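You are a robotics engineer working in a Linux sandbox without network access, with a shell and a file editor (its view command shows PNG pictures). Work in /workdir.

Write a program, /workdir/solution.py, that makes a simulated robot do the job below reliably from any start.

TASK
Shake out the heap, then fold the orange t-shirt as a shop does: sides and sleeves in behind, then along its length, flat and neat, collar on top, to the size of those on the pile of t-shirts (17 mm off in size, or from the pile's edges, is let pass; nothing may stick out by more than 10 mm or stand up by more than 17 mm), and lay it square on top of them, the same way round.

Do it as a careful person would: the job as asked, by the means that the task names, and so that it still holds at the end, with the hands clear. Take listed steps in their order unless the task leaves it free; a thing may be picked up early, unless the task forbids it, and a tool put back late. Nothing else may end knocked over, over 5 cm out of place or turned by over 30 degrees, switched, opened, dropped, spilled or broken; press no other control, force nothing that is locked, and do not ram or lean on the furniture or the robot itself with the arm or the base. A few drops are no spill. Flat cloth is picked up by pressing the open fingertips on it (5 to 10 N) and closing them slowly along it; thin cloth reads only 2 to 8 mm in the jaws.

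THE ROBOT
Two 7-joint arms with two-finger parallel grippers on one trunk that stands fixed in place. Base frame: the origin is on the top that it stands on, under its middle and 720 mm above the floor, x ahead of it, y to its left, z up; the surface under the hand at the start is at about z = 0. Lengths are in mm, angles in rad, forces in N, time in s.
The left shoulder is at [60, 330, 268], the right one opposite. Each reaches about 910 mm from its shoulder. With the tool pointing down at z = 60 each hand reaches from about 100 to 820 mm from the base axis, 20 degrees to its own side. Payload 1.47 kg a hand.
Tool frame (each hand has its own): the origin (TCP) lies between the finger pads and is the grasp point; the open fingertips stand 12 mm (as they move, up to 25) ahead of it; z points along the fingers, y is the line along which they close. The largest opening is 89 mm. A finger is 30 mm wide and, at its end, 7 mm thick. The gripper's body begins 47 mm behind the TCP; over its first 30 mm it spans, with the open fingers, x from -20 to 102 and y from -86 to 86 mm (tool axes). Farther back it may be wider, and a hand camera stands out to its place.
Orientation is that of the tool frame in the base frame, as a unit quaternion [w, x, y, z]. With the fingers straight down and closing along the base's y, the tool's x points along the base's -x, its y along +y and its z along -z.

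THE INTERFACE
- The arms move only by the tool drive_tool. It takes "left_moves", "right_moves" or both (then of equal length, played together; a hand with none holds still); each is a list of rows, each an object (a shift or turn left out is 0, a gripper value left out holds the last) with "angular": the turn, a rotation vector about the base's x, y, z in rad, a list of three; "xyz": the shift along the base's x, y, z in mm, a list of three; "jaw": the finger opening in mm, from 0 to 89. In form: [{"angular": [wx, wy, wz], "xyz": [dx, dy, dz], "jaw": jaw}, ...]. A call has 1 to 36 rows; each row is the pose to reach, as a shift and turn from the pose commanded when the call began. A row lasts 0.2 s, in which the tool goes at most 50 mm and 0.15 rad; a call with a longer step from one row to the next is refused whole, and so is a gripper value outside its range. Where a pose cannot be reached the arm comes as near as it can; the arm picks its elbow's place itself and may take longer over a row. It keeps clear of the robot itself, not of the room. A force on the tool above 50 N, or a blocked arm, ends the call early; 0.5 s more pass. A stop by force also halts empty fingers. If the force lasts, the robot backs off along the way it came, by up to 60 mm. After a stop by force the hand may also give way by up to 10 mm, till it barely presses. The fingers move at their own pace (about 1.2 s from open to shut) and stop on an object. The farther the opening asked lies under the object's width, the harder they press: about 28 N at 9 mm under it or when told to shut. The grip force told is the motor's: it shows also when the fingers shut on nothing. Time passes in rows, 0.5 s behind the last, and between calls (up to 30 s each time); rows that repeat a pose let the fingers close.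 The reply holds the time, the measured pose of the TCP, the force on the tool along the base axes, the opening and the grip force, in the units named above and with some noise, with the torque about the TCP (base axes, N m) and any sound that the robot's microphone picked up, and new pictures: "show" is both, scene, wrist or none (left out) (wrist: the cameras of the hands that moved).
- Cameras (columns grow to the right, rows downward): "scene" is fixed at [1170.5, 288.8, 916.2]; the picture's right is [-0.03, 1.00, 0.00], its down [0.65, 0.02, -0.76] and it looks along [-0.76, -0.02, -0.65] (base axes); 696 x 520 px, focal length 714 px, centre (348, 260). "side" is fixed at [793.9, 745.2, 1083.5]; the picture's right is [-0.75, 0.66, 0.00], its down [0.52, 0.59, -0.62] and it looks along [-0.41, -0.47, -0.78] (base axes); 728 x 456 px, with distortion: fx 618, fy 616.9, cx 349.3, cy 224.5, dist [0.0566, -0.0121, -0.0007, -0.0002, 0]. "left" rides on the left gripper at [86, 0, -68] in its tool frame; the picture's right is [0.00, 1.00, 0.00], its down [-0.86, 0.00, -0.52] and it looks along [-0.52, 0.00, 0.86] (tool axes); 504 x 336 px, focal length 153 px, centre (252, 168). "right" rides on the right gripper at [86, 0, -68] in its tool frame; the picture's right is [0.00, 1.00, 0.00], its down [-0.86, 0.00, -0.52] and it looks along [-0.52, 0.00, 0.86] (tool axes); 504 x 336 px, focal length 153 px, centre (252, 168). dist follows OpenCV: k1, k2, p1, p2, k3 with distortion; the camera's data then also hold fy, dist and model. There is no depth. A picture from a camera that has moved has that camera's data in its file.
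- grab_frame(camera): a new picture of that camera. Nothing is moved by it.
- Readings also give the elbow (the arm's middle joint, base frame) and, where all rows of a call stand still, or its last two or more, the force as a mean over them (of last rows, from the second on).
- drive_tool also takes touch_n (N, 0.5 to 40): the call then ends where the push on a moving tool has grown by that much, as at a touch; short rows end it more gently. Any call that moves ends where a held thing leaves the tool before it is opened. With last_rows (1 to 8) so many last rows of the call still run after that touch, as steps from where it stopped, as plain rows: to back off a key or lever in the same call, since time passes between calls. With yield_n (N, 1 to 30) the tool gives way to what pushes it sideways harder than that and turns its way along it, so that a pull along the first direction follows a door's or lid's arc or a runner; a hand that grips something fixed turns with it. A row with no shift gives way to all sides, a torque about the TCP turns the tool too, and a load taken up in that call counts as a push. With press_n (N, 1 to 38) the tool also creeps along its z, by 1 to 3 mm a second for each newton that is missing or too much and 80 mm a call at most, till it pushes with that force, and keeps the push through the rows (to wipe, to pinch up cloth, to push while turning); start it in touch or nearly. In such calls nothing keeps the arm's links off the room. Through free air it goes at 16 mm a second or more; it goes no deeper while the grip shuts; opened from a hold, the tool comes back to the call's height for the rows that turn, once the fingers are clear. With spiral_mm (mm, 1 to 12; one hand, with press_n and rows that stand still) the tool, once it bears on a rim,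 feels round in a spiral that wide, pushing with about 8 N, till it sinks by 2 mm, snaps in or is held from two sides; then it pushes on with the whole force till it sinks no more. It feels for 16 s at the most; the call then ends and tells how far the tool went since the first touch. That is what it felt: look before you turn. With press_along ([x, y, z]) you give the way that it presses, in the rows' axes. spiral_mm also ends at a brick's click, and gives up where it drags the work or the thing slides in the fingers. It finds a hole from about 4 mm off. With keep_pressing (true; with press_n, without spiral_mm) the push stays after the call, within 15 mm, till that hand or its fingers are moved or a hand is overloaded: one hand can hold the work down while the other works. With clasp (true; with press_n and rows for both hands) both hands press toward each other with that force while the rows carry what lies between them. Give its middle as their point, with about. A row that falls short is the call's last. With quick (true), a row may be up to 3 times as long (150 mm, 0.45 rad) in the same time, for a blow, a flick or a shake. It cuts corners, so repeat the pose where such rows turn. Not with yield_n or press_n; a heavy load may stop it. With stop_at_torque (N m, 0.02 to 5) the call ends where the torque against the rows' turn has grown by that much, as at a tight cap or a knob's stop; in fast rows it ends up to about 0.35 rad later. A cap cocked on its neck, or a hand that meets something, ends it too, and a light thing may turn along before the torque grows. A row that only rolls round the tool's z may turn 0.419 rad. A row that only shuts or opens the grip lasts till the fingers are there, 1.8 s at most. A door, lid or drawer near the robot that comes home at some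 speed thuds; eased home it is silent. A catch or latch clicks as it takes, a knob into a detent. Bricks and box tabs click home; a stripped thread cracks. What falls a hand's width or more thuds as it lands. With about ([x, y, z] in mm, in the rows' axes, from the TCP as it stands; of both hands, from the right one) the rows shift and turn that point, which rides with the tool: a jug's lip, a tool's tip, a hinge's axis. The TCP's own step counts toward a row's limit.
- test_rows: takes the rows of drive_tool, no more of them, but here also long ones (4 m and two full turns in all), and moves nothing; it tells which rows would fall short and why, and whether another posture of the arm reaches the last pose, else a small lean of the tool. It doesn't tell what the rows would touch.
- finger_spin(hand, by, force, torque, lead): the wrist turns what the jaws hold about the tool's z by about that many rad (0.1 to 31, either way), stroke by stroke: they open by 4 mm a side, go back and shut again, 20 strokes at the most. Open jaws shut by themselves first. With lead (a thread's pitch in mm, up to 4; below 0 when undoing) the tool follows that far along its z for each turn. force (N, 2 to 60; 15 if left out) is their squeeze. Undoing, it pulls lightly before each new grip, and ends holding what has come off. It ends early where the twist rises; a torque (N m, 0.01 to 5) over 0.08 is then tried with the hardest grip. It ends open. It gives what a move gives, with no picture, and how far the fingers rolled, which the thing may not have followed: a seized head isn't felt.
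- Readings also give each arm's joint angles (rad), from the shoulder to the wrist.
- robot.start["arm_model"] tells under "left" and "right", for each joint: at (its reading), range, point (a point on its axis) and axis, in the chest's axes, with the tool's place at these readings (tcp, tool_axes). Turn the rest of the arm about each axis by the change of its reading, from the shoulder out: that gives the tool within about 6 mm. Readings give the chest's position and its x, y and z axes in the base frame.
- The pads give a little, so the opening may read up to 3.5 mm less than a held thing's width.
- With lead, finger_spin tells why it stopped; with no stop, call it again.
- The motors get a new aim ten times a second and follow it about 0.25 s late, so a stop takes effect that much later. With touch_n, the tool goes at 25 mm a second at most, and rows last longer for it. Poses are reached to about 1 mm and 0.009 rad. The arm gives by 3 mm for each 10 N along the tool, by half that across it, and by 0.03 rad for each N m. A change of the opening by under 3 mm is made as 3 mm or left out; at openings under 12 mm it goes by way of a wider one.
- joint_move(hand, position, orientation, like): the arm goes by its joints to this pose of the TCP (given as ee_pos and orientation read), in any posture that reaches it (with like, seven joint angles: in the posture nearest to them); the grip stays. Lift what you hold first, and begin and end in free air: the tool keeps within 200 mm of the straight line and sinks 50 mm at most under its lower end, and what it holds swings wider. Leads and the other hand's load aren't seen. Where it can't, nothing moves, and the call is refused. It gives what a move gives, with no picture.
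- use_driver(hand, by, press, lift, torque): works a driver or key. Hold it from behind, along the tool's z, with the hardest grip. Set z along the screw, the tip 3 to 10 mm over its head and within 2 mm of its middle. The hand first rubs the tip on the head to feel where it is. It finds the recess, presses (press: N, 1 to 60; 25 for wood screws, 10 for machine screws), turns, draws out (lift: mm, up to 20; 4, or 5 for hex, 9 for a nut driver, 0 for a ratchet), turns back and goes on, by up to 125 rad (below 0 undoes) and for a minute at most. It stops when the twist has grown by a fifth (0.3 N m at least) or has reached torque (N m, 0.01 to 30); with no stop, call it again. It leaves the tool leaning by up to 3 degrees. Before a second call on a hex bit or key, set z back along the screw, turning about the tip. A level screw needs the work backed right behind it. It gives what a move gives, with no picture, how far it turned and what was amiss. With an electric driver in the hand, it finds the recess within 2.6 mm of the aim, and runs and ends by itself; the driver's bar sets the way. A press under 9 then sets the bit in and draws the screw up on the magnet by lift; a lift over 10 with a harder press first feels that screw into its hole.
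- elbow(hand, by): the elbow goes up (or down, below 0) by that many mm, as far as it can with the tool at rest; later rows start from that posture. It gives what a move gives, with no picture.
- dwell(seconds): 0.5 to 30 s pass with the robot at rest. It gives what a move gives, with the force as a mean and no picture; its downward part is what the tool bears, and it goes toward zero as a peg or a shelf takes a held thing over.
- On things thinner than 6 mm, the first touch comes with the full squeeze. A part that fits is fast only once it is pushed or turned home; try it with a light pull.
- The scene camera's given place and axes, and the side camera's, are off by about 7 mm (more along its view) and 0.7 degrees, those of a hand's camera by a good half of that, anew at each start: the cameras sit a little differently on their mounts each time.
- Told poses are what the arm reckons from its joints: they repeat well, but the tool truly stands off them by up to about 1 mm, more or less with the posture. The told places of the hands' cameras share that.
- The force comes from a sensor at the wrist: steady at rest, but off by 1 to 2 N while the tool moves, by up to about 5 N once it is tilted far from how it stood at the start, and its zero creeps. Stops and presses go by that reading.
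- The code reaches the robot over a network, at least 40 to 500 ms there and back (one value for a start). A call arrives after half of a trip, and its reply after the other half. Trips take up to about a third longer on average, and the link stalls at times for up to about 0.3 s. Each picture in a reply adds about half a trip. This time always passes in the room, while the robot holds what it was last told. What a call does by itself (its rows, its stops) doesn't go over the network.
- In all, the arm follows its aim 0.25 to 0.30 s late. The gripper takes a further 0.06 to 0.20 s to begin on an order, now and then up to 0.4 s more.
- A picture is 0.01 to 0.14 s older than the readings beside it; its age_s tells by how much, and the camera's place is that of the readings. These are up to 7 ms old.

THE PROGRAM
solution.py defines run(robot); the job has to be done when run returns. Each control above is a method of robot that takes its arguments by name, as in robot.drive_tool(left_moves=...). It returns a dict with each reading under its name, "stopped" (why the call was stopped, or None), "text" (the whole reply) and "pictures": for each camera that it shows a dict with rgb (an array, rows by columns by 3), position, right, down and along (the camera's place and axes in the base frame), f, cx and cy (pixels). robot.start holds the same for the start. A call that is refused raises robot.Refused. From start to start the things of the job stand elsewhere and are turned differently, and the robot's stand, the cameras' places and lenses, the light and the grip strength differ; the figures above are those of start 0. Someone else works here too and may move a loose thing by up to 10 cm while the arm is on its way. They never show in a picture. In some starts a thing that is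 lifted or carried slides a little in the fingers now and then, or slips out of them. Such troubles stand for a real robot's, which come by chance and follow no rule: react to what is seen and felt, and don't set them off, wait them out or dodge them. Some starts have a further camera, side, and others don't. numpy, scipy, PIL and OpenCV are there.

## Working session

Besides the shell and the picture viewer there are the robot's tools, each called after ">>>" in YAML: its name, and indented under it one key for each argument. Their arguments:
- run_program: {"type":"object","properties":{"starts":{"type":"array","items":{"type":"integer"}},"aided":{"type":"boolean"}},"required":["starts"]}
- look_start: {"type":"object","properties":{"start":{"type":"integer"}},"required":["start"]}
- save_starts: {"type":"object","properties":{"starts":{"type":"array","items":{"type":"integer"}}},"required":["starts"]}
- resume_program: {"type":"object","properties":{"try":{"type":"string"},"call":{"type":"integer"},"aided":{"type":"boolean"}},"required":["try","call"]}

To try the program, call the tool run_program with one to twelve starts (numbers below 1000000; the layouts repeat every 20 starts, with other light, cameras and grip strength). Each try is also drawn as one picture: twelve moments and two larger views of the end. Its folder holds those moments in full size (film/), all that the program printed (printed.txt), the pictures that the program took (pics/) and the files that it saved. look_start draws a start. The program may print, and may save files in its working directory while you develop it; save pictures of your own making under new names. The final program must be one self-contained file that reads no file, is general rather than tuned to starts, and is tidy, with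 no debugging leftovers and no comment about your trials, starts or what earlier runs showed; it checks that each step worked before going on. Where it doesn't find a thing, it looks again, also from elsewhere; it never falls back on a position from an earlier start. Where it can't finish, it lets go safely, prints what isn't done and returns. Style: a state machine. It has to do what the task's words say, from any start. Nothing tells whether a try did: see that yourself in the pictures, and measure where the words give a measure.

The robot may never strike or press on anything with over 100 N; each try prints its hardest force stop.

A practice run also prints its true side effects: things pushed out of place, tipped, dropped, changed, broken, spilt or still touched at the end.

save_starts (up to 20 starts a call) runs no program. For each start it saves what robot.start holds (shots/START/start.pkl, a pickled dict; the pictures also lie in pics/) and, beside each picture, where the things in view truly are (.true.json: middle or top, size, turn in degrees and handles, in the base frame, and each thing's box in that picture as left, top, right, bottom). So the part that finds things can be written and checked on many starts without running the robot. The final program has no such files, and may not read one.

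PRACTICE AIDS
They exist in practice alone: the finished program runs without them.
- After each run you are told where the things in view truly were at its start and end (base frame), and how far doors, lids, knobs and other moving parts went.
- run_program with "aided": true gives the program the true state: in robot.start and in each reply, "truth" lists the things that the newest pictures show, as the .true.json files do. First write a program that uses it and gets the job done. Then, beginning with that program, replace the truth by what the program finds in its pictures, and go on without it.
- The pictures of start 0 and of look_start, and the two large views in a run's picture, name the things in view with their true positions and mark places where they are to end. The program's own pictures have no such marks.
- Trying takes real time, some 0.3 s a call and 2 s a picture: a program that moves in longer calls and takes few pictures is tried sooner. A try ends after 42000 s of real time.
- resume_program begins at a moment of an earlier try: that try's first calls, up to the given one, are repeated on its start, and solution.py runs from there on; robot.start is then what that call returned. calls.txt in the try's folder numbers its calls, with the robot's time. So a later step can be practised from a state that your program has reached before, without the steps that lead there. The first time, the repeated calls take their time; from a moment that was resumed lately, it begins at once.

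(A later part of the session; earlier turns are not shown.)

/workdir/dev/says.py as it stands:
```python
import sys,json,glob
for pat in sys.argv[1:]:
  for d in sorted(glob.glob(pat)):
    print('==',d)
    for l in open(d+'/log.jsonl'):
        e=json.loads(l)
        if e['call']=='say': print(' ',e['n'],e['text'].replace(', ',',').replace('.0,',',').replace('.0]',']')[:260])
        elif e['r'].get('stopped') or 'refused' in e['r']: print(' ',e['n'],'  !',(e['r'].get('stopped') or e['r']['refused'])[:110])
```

>>> run_program:
  starts: [62,67,82,87,102,107,49,51,48,33,25,55]
  aided: true

```text
start 62: the program ran to its end; ended at 265 s after 107 calls; force stops 0; side effects: none; picture: runs/011_start62/film.png
truly, at the start (base frame, mm): orange t-shirt middle [658.0, 272.0, 32.0], its own corners (two of the hem, then the upper outer ends) [[683.0, 196.0, 1.0], [656.0, 264.0, 1.0], [741.0, 345.0, 1.0], [598.0, 199.0, 1.0]], the middle of its top edge [658.0, 359.0, 5.0], 21% lying open; apple middle [193.0, 554.0, 79.0], turned 58.0 degrees; apple middle [189.0, 653.0, 78.0], turned -37.0 degrees; folded yellow t-shirt middle [664.0, 16.0, 31.0], turned 2.0 degrees; apple middle [97.0, 554.0, 76.0], turned -161.0 degrees; folded grey t-shirt middle [670.0, 26.0, 10.0], turned -1.0 degrees; apple middle [97.0, 652.0, 78.0], turned 14.0 degrees; apple middle [192.0, 751.0, 76.0], turned -171.0 degrees; apple middle [2.0, 553.0, 79.0], turned 145.0 degrees
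truly, at the end (base frame, mm): orange t-shirt middle [450.0, -64.0, 9.0], its own corners (two of the hem, then the upper outer ends) [[205.0, -75.0, 2.0], [424.0, -304.0, 7.0], [647.0, -197.0, 1.0], [351.0, 154.0, 1.0]], the middle of its top edge [448.0, -70.0, 6.0], 66% lying open
truly, parts that move: top apple tray slides from 0 (shut) to 336 (open) mm: 0 at the start, 0 to 0 on the way, 0 at the end
spread: a hand was stopped (stopped in row 10 (left hand): the arm was blocked (upper arm on something outside); the commanded pose is now the measured one)

start 67: the program ran to its end; ended at 322 s after 154 calls; force stops 0; side effects: none; picture: runs/011_start67/film.png
truly, at the start (base frame, mm): orange t-shirt middle [668.0, 273.0, 32.0], its own corners (two of the hem, then the upper outer ends) [[681.0, 195.0, 1.0], [666.0, 266.0, 1.0], [761.0, 333.0, 1.0], [598.0, 210.0, 1.0]], the middle of its top edge [682.0, 359.0, 5.0], 21% lying open; folded yellow t-shirt middle [612.0, 12.0, 31.0], turned 20.0 degrees; folded grey t-shirt middle [614.0, 25.0, 10.0], turned 18.0 degrees; apple middle [193.0, 554.0, 79.0], turned 58.0 degrees; apple middle [97.0, 554.0, 76.0], turned -161.0 degrees; apple middle [189.0, 653.0, 78.0], turned -37.0 degrees
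truly, at the end (base frame, mm): orange t-shirt middle [365.0, -97.0, 8.0], its own corners (two of the hem, then the upper outer ends) [[319.0, 120.0, 8.0], [375.0, 115.0, 8.0], [356.0, -185.0, 19.0], [315.0, -192.0, 5.0]], the middle of its top edge [395.0, -292.0, 2.0], 54% lying open
open_sleeves: the edge to be taken is not to be seen
spread: the hands have no room to take the shirt there

start 82: the program ran to its end; ended at 258 s after 95 calls; force stops 0; side effects: wash tee is still touched; picture: runs/011_start82/film.png
truly, at the start (base frame, mm): orange t-shirt middle [658.0, 272.0, 32.0], its own corners (two of the hem, then the upper outer ends) [[683.0, 196.0, 1.0], [656.0, 264.0, 1.0], [741.0, 345.0, 1.0], [598.0, 199.0, 1.0]], the middle of its top edge [658.0, 359.0, 5.0], 21% lying open; apple middle [193.0, 554.0, 79.0], turned 58.0 degrees; apple middle [189.0, 653.0, 78.0], turned -37.0 degrees; apple middle [97.0, 554.0, 76.0], turned -161.0 degrees; folded yellow t-shirt middle [664.0, 16.0, 31.0], turned 2.0 degrees; folded grey t-shirt middle [670.0, 26.0, 10.0], turned -1.0 degrees; apple middle [97.0, 652.0, 78.0], turned 14.0 degrees
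truly, at the end (base frame, mm): orange t-shirt middle [137.0, 132.0, 17.0], its own corners (two of the hem, then the upper outer ends) [[173.0, 178.0, 39.0], [308.0, 45.0, 13.0], [32.0, -79.0, 14.0], [177.0, 266.0, 20.0]], the middle of its top edge [114.0, 98.0, 2.0], 45% lying open
truly, parts that move: top apple tray slides from 0 (shut) to 336 (open) mm: 0 at the start, 0 to 0 on the way, 0 at the end
spread: a hand was stopped (stopped in row 10 (left hand): the arm was blocked (upper arm on something outside); the commanded pose is now the measured one)
spread: the hands have no room to take the shirt there
spread: the hands have no room to take the shirt there

start 87: the program ran to its end; ended at 323 s after 162 calls; force stops 0; side effects: none; picture: runs/011_start87/film.png
truly, at the start (base frame, mm): orange t-shirt middle [668.0, 273.0, 32.0], its own corners (two of the hem, then the upper outer ends) [[681.0, 195.0, 1.0], [666.0, 266.0, 1.0], [761.0, 333.0, 1.0], [598.0, 210.0, 1.0]], the middle of its top edge [682.0, 359.0, 5.0], 21% lying open; folded yellow t-shirt middle [612.0, 12.0, 31.0], turned 20.0 degrees; apple middle [193.0, 554.0, 79.0], turned 58.0 degrees; folded grey t-shirt middle [614.0, 25.0, 10.0], turned 18.0 degrees; apple middle [189.0, 653.0, 78.0], turned -37.0 degrees; apple middle [97.0, 554.0, 76.0], turned -161.0 degrees; apple middle [192.0, 751.0, 76.0], turned -171.0 degrees; apple middle [98.0, 652.0, 78.0], turned 14.0 degrees; apple middle [98.0, 749.0, 77.0], turned 129.0 degrees; apple middle [2.0, 553.0, 79.0], turned 145.0 degrees
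truly, at the end (base frame, mm): orange t-shirt middle [354.0, -87.0, 9.0], its own corners (two of the hem, then the upper outer ends) [[306.0, 109.0, 6.0], [382.0, 131.0, 18.0], [331.0, -170.0, 14.0], [371.0, -197.0, 16.0]], the middle of its top edge [387.0, -266.0, 2.0], 54% lying open
spread: the fingers did not catch the cloth

start 102: the program ran to its end; ended at 270 s after 140 calls; force stops 0; side effects: none; picture: runs/011_start102/film.png
truly, at the start (base frame, mm): orange t-shirt middle [658.0, 272.0, 32.0], its own corners (two of the hem, then the upper outer ends) [[683.0, 196.0, 1.0], [656.0, 264.0, 1.0], [741.0, 345.0, 1.0], [598.0, 199.0, 1.0]], the middle of its top edge [658.0, 359.0, 5.0], 21% lying open; apple middle [193.0, 554.0, 79.0], turned 58.0 degrees; apple middle [189.0, 653.0, 78.0], turned -37.0 degrees; apple middle [97.0, 554.0, 76.0], turned -161.0 degrees; folded yellow t-shirt middle [664.0, 16.0, 31.0], turned 2.0 degrees; folded grey t-shirt middle [670.0, 26.0, 10.0], turned -1.0 degrees; date stamp middle [-70.0, 550.0, 339.0], turned 90.0 degrees; apple middle [97.0, 652.0, 78.0], turned 14.0 degrees
truly, at the end (base frame, mm): orange t-shirt middle [383.0, -179.0, 5.0], its own corners (two of the hem, then the upper outer ends) [[222.0, 37.0, 3.0], [532.0, 48.0, 11.0], [510.0, -256.0, 1.0], [240.0, -272.0, 6.0]], the middle of its top edge [391.0, -371.0, 2.0], 89% lying open

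start 107: the program ran to its end; ended at 303 s after 129 calls; force stops 0; side effects: none; picture: runs/011_start107/film.png
truly, at the start (base frame, mm): orange t-shirt middle [668.0, 273.0, 32.0], its own corners (two of the hem, then the upper outer ends) [[681.0, 195.0, 1.0], [666.0, 266.0, 1.0], [761.0, 333.0, 1.0], [598.0, 210.0, 1.0]], the middle of its top edge [682.0, 359.0, 5.0], 21% lying open; folded yellow t-shirt middle [612.0, 12.0, 31.0], turned 20.0 degrees; folded grey t-shirt middle [614.0, 25.0, 10.0], turned 18.0 degrees; apple middle [193.0, 554.0, 79.0], turned 58.0 degrees; apple middle [189.0, 653.0, 78.0], turned -37.0 degrees; apple middle [97.0, 554.0, 76.0], turned -161.0 degrees; apple middle [98.0, 652.0, 78.0], turned 14.0 degrees; date stamp middle [-70.0, 550.0, 339.0], turned 90.0 degrees; apple middle [192.0, 751.0, 76.0], turned -171.0 degrees
truly, at the end (base frame, mm): orange t-shirt middle [432.0, -120.0, 6.0], its own corners (two of the hem, then the upper outer ends) [[380.0, 138.0, 21.0], [346.0, -123.0, 2.0], [651.0, -267.0, 3.0], [196.0, -134.0, 7.0]], the middle of its top edge [405.0, -292.0, 2.0], 71% lying open
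open_sleeves: the edge to be taken is not to be seen

start 49: the program ran to its end; ended at 241 s after 116 calls; force stops 0; side effects: none; picture: runs/011_start49/film.png
truly, at the start (base frame, mm): orange t-shirt middle [485.0, 63.0, 32.0], its own corners (two of the hem, then the upper outer ends) [[427.0, 9.0, 1.0], [477.0, 62.0, 1.0], [587.0, 20.0, 1.0], [393.0, 86.0, 1.0]], the middle of its top edge [563.0, 101.0, 5.0], 21% lying open; folded yellow t-shirt middle [270.0, -174.0, 31.0], turned -50.0 degrees; folded grey t-shirt middle [286.0, -177.0, 10.0], turned -53.0 degrees; apple middle [387.0, 538.0, 79.0], turned 13.0 degrees
truly, at the end (base frame, mm): orange t-shirt middle [372.0, 21.0, 10.0], its own corners (two of the hem, then the upper outer ends) [[641.0, 24.0, 2.0], [457.0, -229.0, 2.0], [177.0, -115.0, 34.0], [411.0, 254.0, 1.0]], the middle of its top edge [208.0, 120.0, 2.0], 91% lying open; folded yellow t-shirt middle [270.0, -174.0, 31.0], turned -50.0 degrees
fold_sides: the hands have no room to take the shirt there
fold_sides: the hands have no room to take the shirt there
fold_sides: the hands have no room to take the shirt there
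fold_sides: the hands have no room to take the shirt there
fold_sides: the hands have no room to take the shirt there
fold_sides: the hands have no room to take the shirt there

start 51: the program ran to its end; ended at 285 s after 158 calls; force stops 0; side effects: none; picture: runs/011_start51/film.png
truly, at the start (base frame, mm): orange t-shirt middle [450.0, 73.0, 32.0], its own corners (two of the hem, then the upper outer ends) [[392.0, 19.0, 1.0], [443.0, 71.0, 1.0], [551.0, 27.0, 1.0], [359.0, 98.0, 1.0]], the middle of its top edge [530.0, 108.0, 5.0], 21% lying open; folded yellow t-shirt middle [269.0, -192.0, 31.0], turned -74.0 degrees; folded grey t-shirt middle [277.0, -194.0, 10.0], turned -76.0 degrees; apple middle [387.0, 538.0, 79.0], turned 13.0 degrees
truly, at the end (base frame, mm): orange t-shirt middle [340.0, 99.0, 5.0], its own corners (two of the hem, then the upper outer ends) [[598.0, 134.0, 3.0], [518.0, -40.0, 19.0], [255.0, 129.0, 8.0], [329.0, 305.0, 1.0]], the middle of its top edge [151.0, 149.0, 2.0], 76% lying open

start 48: the program ran to its end; ended at 293 s after 158 calls; force stops 0; side effects: none; picture: runs/011_start48/film.png
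truly, at the start (base frame, mm): orange t-shirt middle [519.0, 0.0, 32.0], its own corners (two of the hem, then the upper outer ends) [[472.0, -64.0, 1.0], [512.0, -3.0, 1.0], [627.0, -25.0, 1.0], [425.0, 7.0, 1.0]], the middle of its top edge [590.0, 50.0, 5.0], 21% lying open; folded yellow t-shirt middle [276.0, -172.0, 31.0], turned -12.0 degrees; folded grey t-shirt middle [287.0, -167.0, 10.0], turned -15.0 degrees; apple middle [387.0, 538.0, 79.0], turned 13.0 degrees; apple middle [319.0, 606.0, 76.0], turned 154.0 degrees; apple middle [454.0, 611.0, 78.0], turned -82.0 degrees
truly, at the end (base frame, mm): orange t-shirt middle [363.0, 50.0, 8.0], its own corners (two of the hem, then the upper outer ends) [[633.0, 87.0, 2.0], [473.0, -191.0, 2.0], [197.0, -76.0, 12.0], [368.0, 232.0, 1.0]], the middle of its top edge [186.0, 135.0, 2.0], 89% lying open

start 33: the program ran to its end; ended at 312 s after 161 calls; force stops 2, the hardest at 50 N; side effects: none; picture: runs/011_start33/film.png
truly, at the start (base frame, mm): orange t-shirt middle [532.0, -255.0, 32.0], its own corners (two of the hem, then the upper outer ends) [[454.0, -270.0, 1.0], [525.0, -253.0, 1.0], [593.0, -347.0, 1.0], [468.0, -186.0, 1.0]], the middle of its top edge [618.0, -268.0, 5.0], 20% lying open; folded yellow t-shirt middle [268.0, -253.0, 31.0], turned -87.0 degrees; folded grey t-shirt middle [281.0, -259.0, 10.0], turned -89.0 degrees
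truly, at the end (base frame, mm): orange t-shirt middle [361.0, 58.0, 6.0], its own corners (two of the hem, then the upper outer ends) [[627.0, 38.0, 10.0], [428.0, -202.0, 11.0], [189.0, -29.0, 9.0], [433.0, 295.0, 15.0]], the middle of its top edge [221.0, 166.0, 2.0], 92% lying open
inspect: the left arm did not arrive (stopped (left hand): the force on the tool passed its limit at 50 N (the readings are from after the stop); the commanded pose is now the measured one)
inspect: the left arm did not arrive (stopped (left hand): the force on the tool passed its limit at 50 N (the readings are from after the stop); the commanded pose is now the measured one)

start 25: the program ran to its end; ended at 312 s after 157 calls; force stops 0; side effects: none; picture: runs/011_start25/film.png
truly, at the start (base frame, mm): orange t-shirt middle [548.0, -10.0, 32.0], its own corners (two of the hem, then the upper outer ends) [[510.0, -79.0, 1.0], [542.0, -13.0, 1.0], [658.0, -20.0, 1.0], [454.0, -15.0, 1.0]], the middle of its top edge [612.0, 49.0, 5.0], 20% lying open; folded yellow t-shirt middle [368.0, -212.0, 31.0], turned -37.0 degrees; folded grey t-shirt middle [378.0, -204.0, 10.0], turned -39.0 degrees; apple middle [458.0, 468.0, 79.0], turned 13.0 degrees
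truly, at the end (base frame, mm): orange t-shirt middle [320.0, 42.0, 7.0], its own corners (two of the hem, then the upper outer ends) [[545.0, 178.0, 2.0], [519.0, -135.0, 7.0], [233.0, -121.0, 6.0], [255.0, 216.0, 1.0]], the middle of its top edge [125.0, 59.0, 2.0], 89% lying open; folded yellow t-shirt middle [368.0, -212.0, 31.0], turned -37.0 degrees; apple middle [458.0, 468.0, 79.0], turned 13.0 degrees

start 55: the program ran to its end; ended at 321 s after 183 calls; force stops 0; side effects: none; picture: runs/011_start55/film.png
truly, at the start (base frame, mm): orange t-shirt middle [445.0, 65.0, 32.0], its own corners (two of the hem, then the upper outer ends) [[399.0, 1.0, 1.0], [438.0, 62.0, 1.0], [553.0, 42.0, 1.0], [351.0, 71.0, 1.0]], the middle of its top edge [515.0, 117.0, 5.0], 21% lying open; folded yellow t-shirt middle [302.0, -214.0, 31.0], turned -45.0 degrees; folded grey t-shirt middle [315.0, -213.0, 10.0], turned -47.0 degrees; apple middle [387.0, 538.0, 79.0], turned 13.0 degrees; apple middle [454.0, 611.0, 78.0], turned -82.0 degrees; apple middle [319.0, 606.0, 76.0], turned 154.0 degrees
truly, at the end (base frame, mm): orange t-shirt middle [352.0, 38.0, 8.0], its own corners (two of the hem, then the upper outer ends) [[557.0, -2.0, 24.0], [537.0, -73.0, 17.0], [291.0, 59.0, 14.0], [262.0, 44.0, 15.0]], the middle of its top edge [168.0, 111.0, 2.0], 55% lying open
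```

```bash
cd /workdir; python3 dev/says.py 'runs/011_*' | grep -v "LOOK\|SCAN\|JOB\|TEST None" | cut -c1-190 | head -230
```

```text
== runs/011_start102
  0 STATE survey t 0.0 real 0
  20 square_up {'origin': [661.3,15.3],'angle': 93.1,'size': [214,176],'top': 0.0}
  20 square_up {'origin': [661.4,15.3],'angle': 93.2,'size': [214,175.9],'top': 0.0}
  20 STATE inspect t 36.1 real 149
  24 STATE shake_out t 43.1 real 190
  24 PLAN 8/-0 lr  from [[727,343],[603,196]] to [[422,126],[651,-190]] lean/pitch [[0,0.2,0,0],[-0,-0,0,0]]
  34 JAWS [4.8,6.1]
  36   ! stopped in row 12 (left hand): the force on the tool changed by as much as was asked; the commanded pose now l
  40 STATE inspect t 93.2 real 3237
  45 STATE spread t 100.6 real 3262
  45 PLAN 1/16 lr l:joint 1@9.0 l:pile 3@7.0 from [[291,-41],[453,-267]] to [[524,46],[246,46]] lean/pitch [[0,0.1,-0.06,0.19],[0,0,0.45,-0]]
  55 JAWS [2.9,4]
  57   ! stopped in row 7 (left hand): the force on the tool changed by as much as was asked; the commanded pose now li
  61 STATE inspect t 150.2 real 4822
  66 fit_body {'origin': [383.5,60.8],'angle': -89.7,'width': 317,'reach': 426.4}
  66 STATE open_sleeves t 158.7 real 4866
  69 TRUE before lift [[0,148,2],[2,-149,3],[311,172,3],[304,-215,1],[417,0,4]] top 32.0 open 0.93
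  69 GRIP 128
  69 PLAN 7/1 rl  from [[514,-304],[258,-306]] to [[514,-316],[258,-318]] lean/pitch [[0,-0,-0.45,-0],[0,-0,-0.45,-0]]
  80 JAWS [2.9,2.4]
  82 TRUE    hang base [[-1,149,2],[1,-149,3],[167,163,178],[136,-213,195],[171,5,247]] top 279.0 open 0.4
  86 TRUE lay base [[5,160,4],[5,-151,2],[312,170,2],[309,-207,21],[420,2,3]] top 37.0 open 0.92
  88 TRUE    hang swing [[5,160,3],[5,-151,2],[136,163,177],[77,-175,189],[190,3,239]] top 279.0 open 0.4
  92 TRUE lay swing [[5,160,4],[5,-151,3],[302,189,1],[317,-206,10],[419,2,2]] top 29.0 open 0.93
  94 TRUE    hang shake [[5,160,4],[4,-149,3],[169,156,199],[148,-198,213],[174,6,274]] top 304.0 open 0.39
  99 TRUE lay shake [[5,160,4],[6,-151,3],[312,178,1],[312,-203,10],[418,2,3]] top 26.0 open 0.93
  100 STATE inspect t 210.7 real 6443
  105 fit_body {'origin': [382.9,57.9],'angle': -89.3,'width': 319,'reach': 430.8}
  105 STATE open_sleeves t 217.6 real 6471
  108 TRUE before lift [[3,160,4],[3,-151,3],[310,176,1],[308,-205,10],[420,1,2]] top 27.0 open 0.94
  108 GRIP 104
  108 PLAN 13/1 rl  from [[492,-322],[283,-316]] to [[492,-334],[284,-328]] lean/pitch [[0,-0.08,-0.46,-0.06],[0,0.03,-0.43,0.04]]
  118 JAWS [2.4,2.4]
  120 TRUE    hang swing [[4,160,5],[2,-151,3],[176,127,153],[170,-154,175],[195,1,255]] top 280.0 open 0.41
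  124 TRUE lay swing [[10,151,9],[19,-160,3],[321,156,1],[315,-142,6],[417,2,15]] top 25.0 open 0.87
  126 TRUE    hang fling [[10,150,9],[18,-160,3],[164,114,172],[160,-138,189],[144,-1,294]] top 302.0 open 0.32
  131 TRUE lay fling [[12,149,11],[19,-160,3],[342,127,1],[337,-146,6],[414,0,15]] top 28.0 open 0.86
  133 TRUE    hang base [[12,149,11],[19,-160,3],[185,109,148],[194,-140,172],[171,0,269]] top 282.0 open 0.37
  137 TRUE lay base [[12,149,11],[19,-160,3],[315,123,1],[329,-147,5],[414,0,15]] top 28.0 open 0.86
  138 STATE inspect t 264.9 real 7581
  138 out of time
== runs/011_start107
  0 STATE survey t 0.0 real 0
  20 square_up {'origin': [611.1,12.5],'angle': 111.1,'size': [213,175.1],'top': 0.0}
  20 square_up {'origin': [610.8,12.4],'angle': 111.3,'size': [213,175.3],'top': 0.0}
  20 STATE inspect t 37.3 real 181
  24 STATE shake_out t 43.7 real 216
  24 PLAN 3/5 lr l:room 3@2.0 from [[752,335],[603,208]] to [[457,126],[101,-32]] lean/pitch [[0,0.5,0,0],[-0,0,-0,-0]]
  34 JAWS [4.2,5.3]
  36   ! stopped in row 14 (right hand): the force on the tool changed by as much as was asked; the commanded pose now 
  40 STATE inspect t 101.7 real 2855
  45 STATE spread t 110.3 real 2889
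  45 PLAN 19/-5 lr  from [[494,-91],[246,-212]] to [[472,134],[197,106]] lean/pitch [[0,-0,0.45,0],[0,-0,0.45,0]]
  55 JAWS [2.7,2.7]
  57   ! stopped in row 7 (left hand): the force on the tool changed by as much as was asked; the commanded pose now li
  61 STATE inspect t 172.6 real 4130
  66 fit_body {'origin': [340,149.1],'angle': 279.1,'width': 306,'reach': 445.4}
  66 STATE open_sleeves t 181.6 real 4173
  69 TRUE before lift [[30,147,13],[28,-157,15],[331,141,1],[337,-218,1],[440,-12,6]] top 33.0 open 0.88
  69 GRIP 104
  69 PLAN 6/1 lr  from [[504,-216],[299,-250]] to [[506,-228],[301,-262]] lean/pitch [[0,-0,-0.45,-0],[0,-0,-0.45,-0]]
  79 JAWS [3.4,3.4]
  81 TRUE    hang swing [[30,146,13],[28,-155,15],[91,117,187],[167,-146,124],[204,-26,258]] top 277.0 open 0.4
  85 TRUE lay swing [[40,143,13],[42,-158,16],[351,198,2],[278,-160,23],[425,-15,6]] top 37.0 open 0.82
  87 TRUE    hang fling [[40,144,13],[39,-157,15],[91,165,205],[134,-153,143],[155,-23,266]] top 298.0 open 0.31
  92 TRUE lay fling [[41,142,13],[43,-158,15],[371,199,6],[305,-182,1],[428,-21,2]] top 28.0 open 0.83
  94 TRUE    hang base [[40,143,13],[42,-158,15],[113,160,185],[161,-152,123],[183,-24,242]] top 278.0 open 0.36
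  98 TRUE lay base [[42,142,13],[46,-158,15],[368,190,3],[281,-158,3],[407,-24,2]] top 35.0 open 0.8
  99 STATE inspect t 230.8 real 5905
  104 fit_body {'origin': [334.2,134.1],'angle': 288.2,'width': 305,'reach': 421.4}
  104 STATE open_sleeves t 237.0 real 5940
  107 TRUE before lift [[53,145,13],[8,-153,15],[381,142,3],[239,-191,3],[386,-79,2]] top 35.0 open 0.81
  107 SETBACK open_sleeves the edge to be taken is not to be seen
  107 STATE inspect t 241.5 real 5963
  111 STATE shake_out t 250.3 real 6005
  111 PLAN 11/-22 lr  from [[211,89],[564,-172]] to [[417,109],[612,-229]] lean/pitch [[0,-0,0,-0],[0,-0,0,-0]]
  121 JAWS [3,4.2]
  127 STATE inspect t 297.6 real 7157
  127 out of time
== runs/011_start25
  0 STATE survey t 0.0 real 0
  21 square_up {'origin': [364.6,-212],'angle': 54.6,'size': [214.4,177],'top': 0.0}
  21 square_up {'origin': [364.6,-212],'angle': 54.5,'size': [214.4,177],'top': 0.0}
  21 STATE inspect t 38.5 real 157
  25 STATE shake_out t 44.1 real 183
  25 PLAN 14/-12 lr  from [[453,-17],[650,-13]] to [[64,177],[222,-179]] lean/pitch [[0,-0,0,-0],[0,-0.01,0.08,-0.25]]
  35 JAWS [6.5,4.4]
  37   ! stopped in row 12 (left hand): the force on the tool changed by as much as was asked; the commanded pose now l
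  41 STATE inspect t 94.8 real 2673
  46 STATE spread t 100.8 real 2704
  46 PLAN 12/48 lr  from [[252,221],[353,-39]] to [[535,163],[505,-114]] lean/pitch [[0,0,0.45,0],[0,-0.06,-0.45,-0.03]]
  55 JAWS [2.9,2.3]
  57   ! stopped in row 7 (left hand): the force on the tool changed by as much as was asked; the commanded pose now li
  61 STATE inspect t 158.5 real 3334
  66 fit_body {'origin': [546.5,23.7],'angle': 176.5,'width': 323,'reach': 434.4}
  66 STATE open_sleeves t 165.3 real 3367
  69 TRUE before lift [[9,165,9],[8,-159,1],[307,174,6],[318,-170,6],[423,0,2]] top 48.0 open 0.92
  69 GRIP 128
  69 PLAN -2/6 rl r:post -1@7.0 r:room -2@0.0 arms 3@2.0 from [[165,-81],[176,175]] to [[153,-80],[164,175]] lean/pitch [[0,-0.23,0.25,-0.41],[0,-0.42,0.23,-0.22]]
  78 JAWS [3.6,2.9]
  80 TRUE    hang shake [[6,164,9],[10,-158,1],[156,146,174],[136,-175,194],[168,2,281]] top 300.0 open 0.37
  85 TRUE lay shake [[18,162,12],[12,-158,1],[299,199,12],[311,-165,7],[408,3,4]] top 41.0 open 0.84
  87 TRUE    hang swing [[16,165,10],[12,-158,1],[127,131,149],[127,-153,164],[183,5,259]] top 278.0 open 0.37
  91 TRUE lay swing [[18,163,12],[12,-158,1],[305,200,8],[301,-172,1],[408,3,5]] top 40.0 open 0.84
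  93 TRUE    hang taut [[17,165,10],[12,-158,1],[183,150,137],[215,-158,150],[208,2,245]] top 265.0 open 0.44
  97 TRUE lay taut [[18,162,12],[12,-157,2],[315,173,13],[332,-149,6],[411,3,5]] top 39.0 open 0.82
  98 STATE inspect t 208.4 real 5057
  103 fit_body {'origin': [537,23.7],'angle': 177.5,'width': 318,'reach': 430.4}
  103 STATE open_sleeves t 218.6 real 5107
  106 TRUE before lift [[11,161,12],[0,-157,2],[307,167,12],[320,-156,6],[418,-2,2]] top 39.0 open 0.87
  106 GRIP 150
  106 PLAN 4/4 rl r:post 4@7.0 from [[183,-111],[177,190]] to [[171,-110],[165,190]] lean/pitch [[0,-0.37,0.57,-0.32],[0,0,-0.31,0.23]]
  115 JAWS [3.1,3.6]
  117 TRUE    hang base [[8,163,11],[1,-157,2],[96,167,214],[148,-178,175],[154,-1,220]] top 280.0 open 0.35
  121 TRUE lay base [[11,158,11],[9,-164,2],[303,167,20],[310,-175,1],[386,1,2]] top 46.0 open 0.81
  123 TRUE    hang slack [[10,158,10],[11,-163,2],[70,167,207],[117,-185,169],[129,-2,218]] top 275.0 open 0.29
  127 TRUE lay slack [[15,151,12],[17,-169,2],[314,184,17],[323,-217,1],[387,2,2]] top 40.0 open 0.83
  129 TRUE    hang swing [[16,153,11],[20,-169,2],[85,138,219],[99,-142,172],[176,-1,222]] top 286.0 open 0.35
  133 TRUE lay swing [[14,150,12],[20,-169,2],[295,160,11],[332,-217,1],[386,1,2]] top 41.0 open 0.81
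  134 STATE inspect t 261.6 real 6307
  139 fit_body {'origin': [526.1,33.7],'angle': 173.7,'width': 314,'reach': 397.0}
  139 STATE spread t 269.3 real 6337
  139 PLAN 6/49 lr  from [[504,173],[498,-104]] to [[534,162],[505,-113]] lean/pitch [[0,-0.25,0.45,-0.02],[0,0.17,-0.44,-0.04]]
  149 JAWS [3.6,2.9]
  151   ! stopped in row 6 (left hand): the force on the tool changed by as much as was asked; the commanded pose now li
  155 STATE inspect t 307.0 real 7182
  155 out of time
== runs/011_start33
  0 STATE survey t 0.0 real 0
  20 square_up {'origin': [266.9,-252.3],'angle': 5,'size': [217,178],'top': 0.0}
  20 square_up {'origin': [266.9,-252.3],'angle': 5.1,'size': [217,177.9],'top': 0.0}
  20 STATE inspect t 37.8 real 171
  24 STATE shake_out t 44.4 real 207
  24 PLAN 30/-25 lr  from [[465,-189],[595,-338]] to [[499,255],[540,-133]] lean/pitch [[0,0,0,0],[0,-0,0,-0]]
  34 JAWS [6.4,4.8]
  36   ! stopped in row 13 (left hand): the force on the tool changed by as much as was asked; the commanded pose now l
  40 STATE inspect t 88.2 real 2506
  45 STATE spread t 94.9 real 2544
  45 PLAN 12/23 lr  from [[271,182],[325,-93]] to [[624,18],[437,-190]] lean/pitch [[0,-0,0.45,0],[0,0,-0.45,0]]
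  54 JAWS [2.8,2.8]
  56   ! stopped in row 8 (left hand): the force on the tool changed by as much as was asked; the commanded pose now li
  60 STATE inspect t 147.0 real 3205
  61   ! stopped (left hand): the force on the tool passed its limit at 50 N (the readings are from after the stop); th
  61 SETBACK inspect the left arm did not arrive (stopped (left hand): the force on the tool passed its limit at 50 N (the readings are from after the stop); the commanded pose is now the me
  62 STATE inspect t 149.7 real 3214
  63   ! stopped (left hand): the force on the tool passed its limit at 50 N (the readings are from after the stop); th
  63 SETBACK inspect the left arm did not arrive (stopped (left hand): the force on the tool passed its limit at 50 N (the readings are from after the stop); the commanded pose is now the me
  64 STATE inspect t 152.7 real 3223
  69 fit_body {'origin': [544.6,-109.6],'angle': 139.9,'width': 319,'reach': 441.8}
  69 STATE open_sleeves t 160.3 real 3249
  72 TRUE before lift [[22,149,12],[18,-158,11],[314,150,7],[358,-185,24],[435,0,6]] top 35.0 open 0.91
  72 GRIP 172
  72 PLAN 5/1 rl  from [[170,-19],[382,252]] to [[161,-12],[373,260]] lean/pitch [[0,0,0.45,0],[0,0,0.45,0]]
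  81 JAWS [4.4,2.1]
  83 TRUE    hang swing [[13,149,12],[23,-154,11],[135,148,220],[76,-185,216],[188,-1,206]] top 278.0 open 0.4
  87 TRUE lay swing [[25,155,12],[22,-152,11],[317,149,4],[326,-226,20],[383,0,2]] top 41.0 open 0.85
  89 TRUE    hang fling [[13,157,12],[26,-148,11],[95,150,240],[82,-222,230],[139,0,229]] top 299.0 open 0.31
  94 TRUE lay fling [[29,157,12],[24,-149,11],[347,158,2],[323,-222,15],[421,1,2]] top 30.0 open 0.9
  96 TRUE    hang base [[28,157,12],[24,-148,11],[132,155,226],[113,-222,209],[168,1,210]] top 279.0 open 0.36
  100 TRUE lay base [[28,157,12],[24,-148,11],[314,162,6],[321,-225,18],[391,4,4]] top 37.0 open 0.86
  101 STATE inspect t 205.6 real 4949
  106 fit_body {'origin': [532.3,-113.8],'angle': 137.2,'width': 318,'reach': 386.4}
  106 STATE spread t 212.2 real 4989
  106 PLAN 6/24 lr  from [[602,10],[422,-201]] to [[623,17],[438,-189]] lean/pitch [[0,-0.01,0.45,-0.02],[0,-0.21,-0.45,-0]]
  116 JAWS [2.3,3.2]
  118   ! stopped in row 7 (right hand): the force on the tool changed by as much as was asked; the commanded pose now l
  122 STATE inspect t 254.4 real 6025
  127 fit_body {'origin': [543.6,-92.7],'angle': 140.4,'width': 318,'reach': 443.0}
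  127 STATE open_sleeves t 262.0 real 6066
  130 TRUE before lift [[10,154,8],[10,-158,10],[308,151,7],[315,-168,1],[434,1,5]] top 32.0 open 0.93
  130 GRIP 172
  130 PLAN 8/1 rl  from [[161,1],[376,269]] to [[152,9],[367,277]] lean/pitch [[0,0,0.45,0],[0,0,0.45,0]]
  139 JAWS [3.2,2.8]
  141 TRUE    hang swing [[8,155,8],[10,-157,10],[139,159,206],[96,-189,211],[192,5,224]] top 278.0 open 0.4
  145 TRUE lay swing [[18,158,11],[15,-155,10],[315,161,2],[324,-217,1],[419,2,2]] top 35.0 open 0.92
  147 TRUE    hang fling [[14,158,9],[13,-153,10],[108,164,227],[81,-221,236],[145,3,244]] top 298.0 open 0.32
  152 TRUE lay fling [[21,158,12],[20,-155,10],[341,177,7],[342,-229,16],[426,2,2]] top 28.0 open 0.93
  154 TRUE    hang base [[19,158,10],[19,-154,10],[134,173,210],[102,-215,216],[171,3,220]] top 277.0 open 0.37
  158 TRUE lay base [[19,158,11],[19,-154,10],[315,176,9],[331,-226,17],[413,6,2]] top 32.0 open 0.91
  159 STATE inspect t 306.9 real 7228
  159 out of time
== runs/011_start48
  0 STATE survey t 0.0 real 0
  20 square_up {'origin': [274.7,-173.7],'angle': 79.3,'size': [214.4,176.6],'top': 0.0}
  20 square_up {'origin': [274.7,-173.7],'angle': 79.3,'size': [214.4,176.6],'top': 0.0}
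  20 STATE inspect t 35.5 real 168
  24 STATE shake_out t 41.5 real 202
  24 PLAN 30/7 lr  from [[426,3],[621,-20]] to [[188,60],[449,-230]] lean/pitch [[0,-0,0,-0],[0,-0.01,0,-0]]
  34 JAWS [6.8,4.3]
  36   ! stopped in row 13 (left hand): the force on the tool changed by as much as was asked; the commanded pose now l
  40 STATE inspect t 83.2 real 2781
  45 STATE spread t 89.3 real 2805
  45 PLAN 22/105 lr  from [[358,163],[548,-44]] to [[610,69],[469,-175]] lean/pitch [[0,0,0.45,-0],[0,-0,-0.45,0]]
  55 JAWS [3.2,3.2]
  57   ! stopped in row 7 (left hand): the force on the tool changed by as much as was asked; the commanded pose now li
  61 STATE inspect t 143.3 real 3795
  66 fit_body {'origin': [550.4,-61.8],'angle': 143.7,'width': 325,'reach': 428.0}
  66 STATE open_sleeves t 150.6 real 3835
  69 TRUE before lift [[-1,158,7],[17,-166,10],[278,219,10],[327,-128,1],[408,65,2]] top 53.0 open 0.89
  69 GRIP 150
  69 PLAN 11/2 rl  from [[169,32],[370,256]] to [[160,39],[361,264]] lean/pitch [[0,-0.2,0.44,-0.01],[0,0.25,0.3,0.18]]
  78 JAWS [3.2,3.2]
  80 TRUE    hang base [[-4,156,6],[-6,-165,7],[169,204,132],[116,-128,242],[146,69,256]] top 285.0 open 0.36
  84 TRUE lay base [[-11,151,7],[28,-169,8],[268,218,58],[336,-126,0],[400,68,5]] top 69.0 open 0.84
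  86 TRUE    hang swing [[-10,150,8],[14,-171,7],[92,125,126],[128,-127,239],[162,70,249]] top 280.0 open 0.36
  90 TRUE lay swing [[-11,149,8],[27,-171,8],[264,94,8],[331,-128,1],[399,66,4]] top 60.0 open 0.81
  92 TRUE    hang shake [[-6,146,9],[6,-175,6],[76,166,155],[118,-129,264],[145,70,279]] top 307.0 open 0.34
  97 TRUE lay shake [[-5,141,9],[29,-177,8],[244,215,53],[331,-129,1],[391,68,2]] top 61.0 open 0.82
  98 STATE inspect t 194.2 real 5513
  103 fit_body {'origin': [558.3,-40.2],'angle': 155.3,'width': 321,'reach': 418.0}
  103 STATE open_sleeves t 201.7 real 5552
  106 TRUE before lift [[21,161,9],[-6,-161,8],[281,186,53],[305,-169,1],[400,9,2]] top 60.0 open 0.84
  106 GRIP 140
  106 PLAN 10/27 rl  from [[171,-16],[310,229]] to [[160,-11],[299,234]] lean/pitch [[0,-0.34,0.37,-0.14],[0,0,0.45,0]]
  115 JAWS [4.3,4]
  117 TRUE    hang swing [[19,160,8],[-12,-159,8],[111,136,156],[80,-164,225],[173,9,234]] top 276.0 open 0.35
  121 TRUE lay swing [[18,159,9],[-10,-160,8],[285,144,47],[296,-185,12],[401,6,2]] top 59.0 open 0.81
  123 TRUE    hang fling [[18,160,8],[-16,-160,7],[102,161,178],[51,-189,237],[132,13,256]] top 294.0 open 0.3
  128 TRUE lay fling [[17,158,8],[-1,-165,8],[295,181,52],[311,-203,15],[409,8,4]] top 55.0 open 0.84
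  130 TRUE    hang base [[17,158,8],[-6,-163,7],[127,176,162],[81,-192,218],[162,10,238]] top 274.0 open 0.35
  134 TRUE lay base [[16,158,9],[-4,-162,8],[297,184,53],[302,-194,19],[402,8,2]] top 56.0 open 0.83
  135 STATE inspect t 245.4 real 6780
  140 fit_body {'origin': [554.3,-34.8],'angle': 159.1,'width': 326,'reach': 412.8}
  140 STATE spread t 253.5 real 6823
  140 PLAN 16/105 lr  from [[597,94],[465,-151]] to [[609,67],[470,-173]] lean/pitch [[0,-0,-0.45,-0],[0,-0,-0.45,-0]]
  150 JAWS [2.9,3.2]
  152   ! stopped in row 7 (left hand): the force on the tool changed by as much as was asked; the commanded pose now li
  156 STATE inspect t 288.6 real 7436
  156 out of time
```

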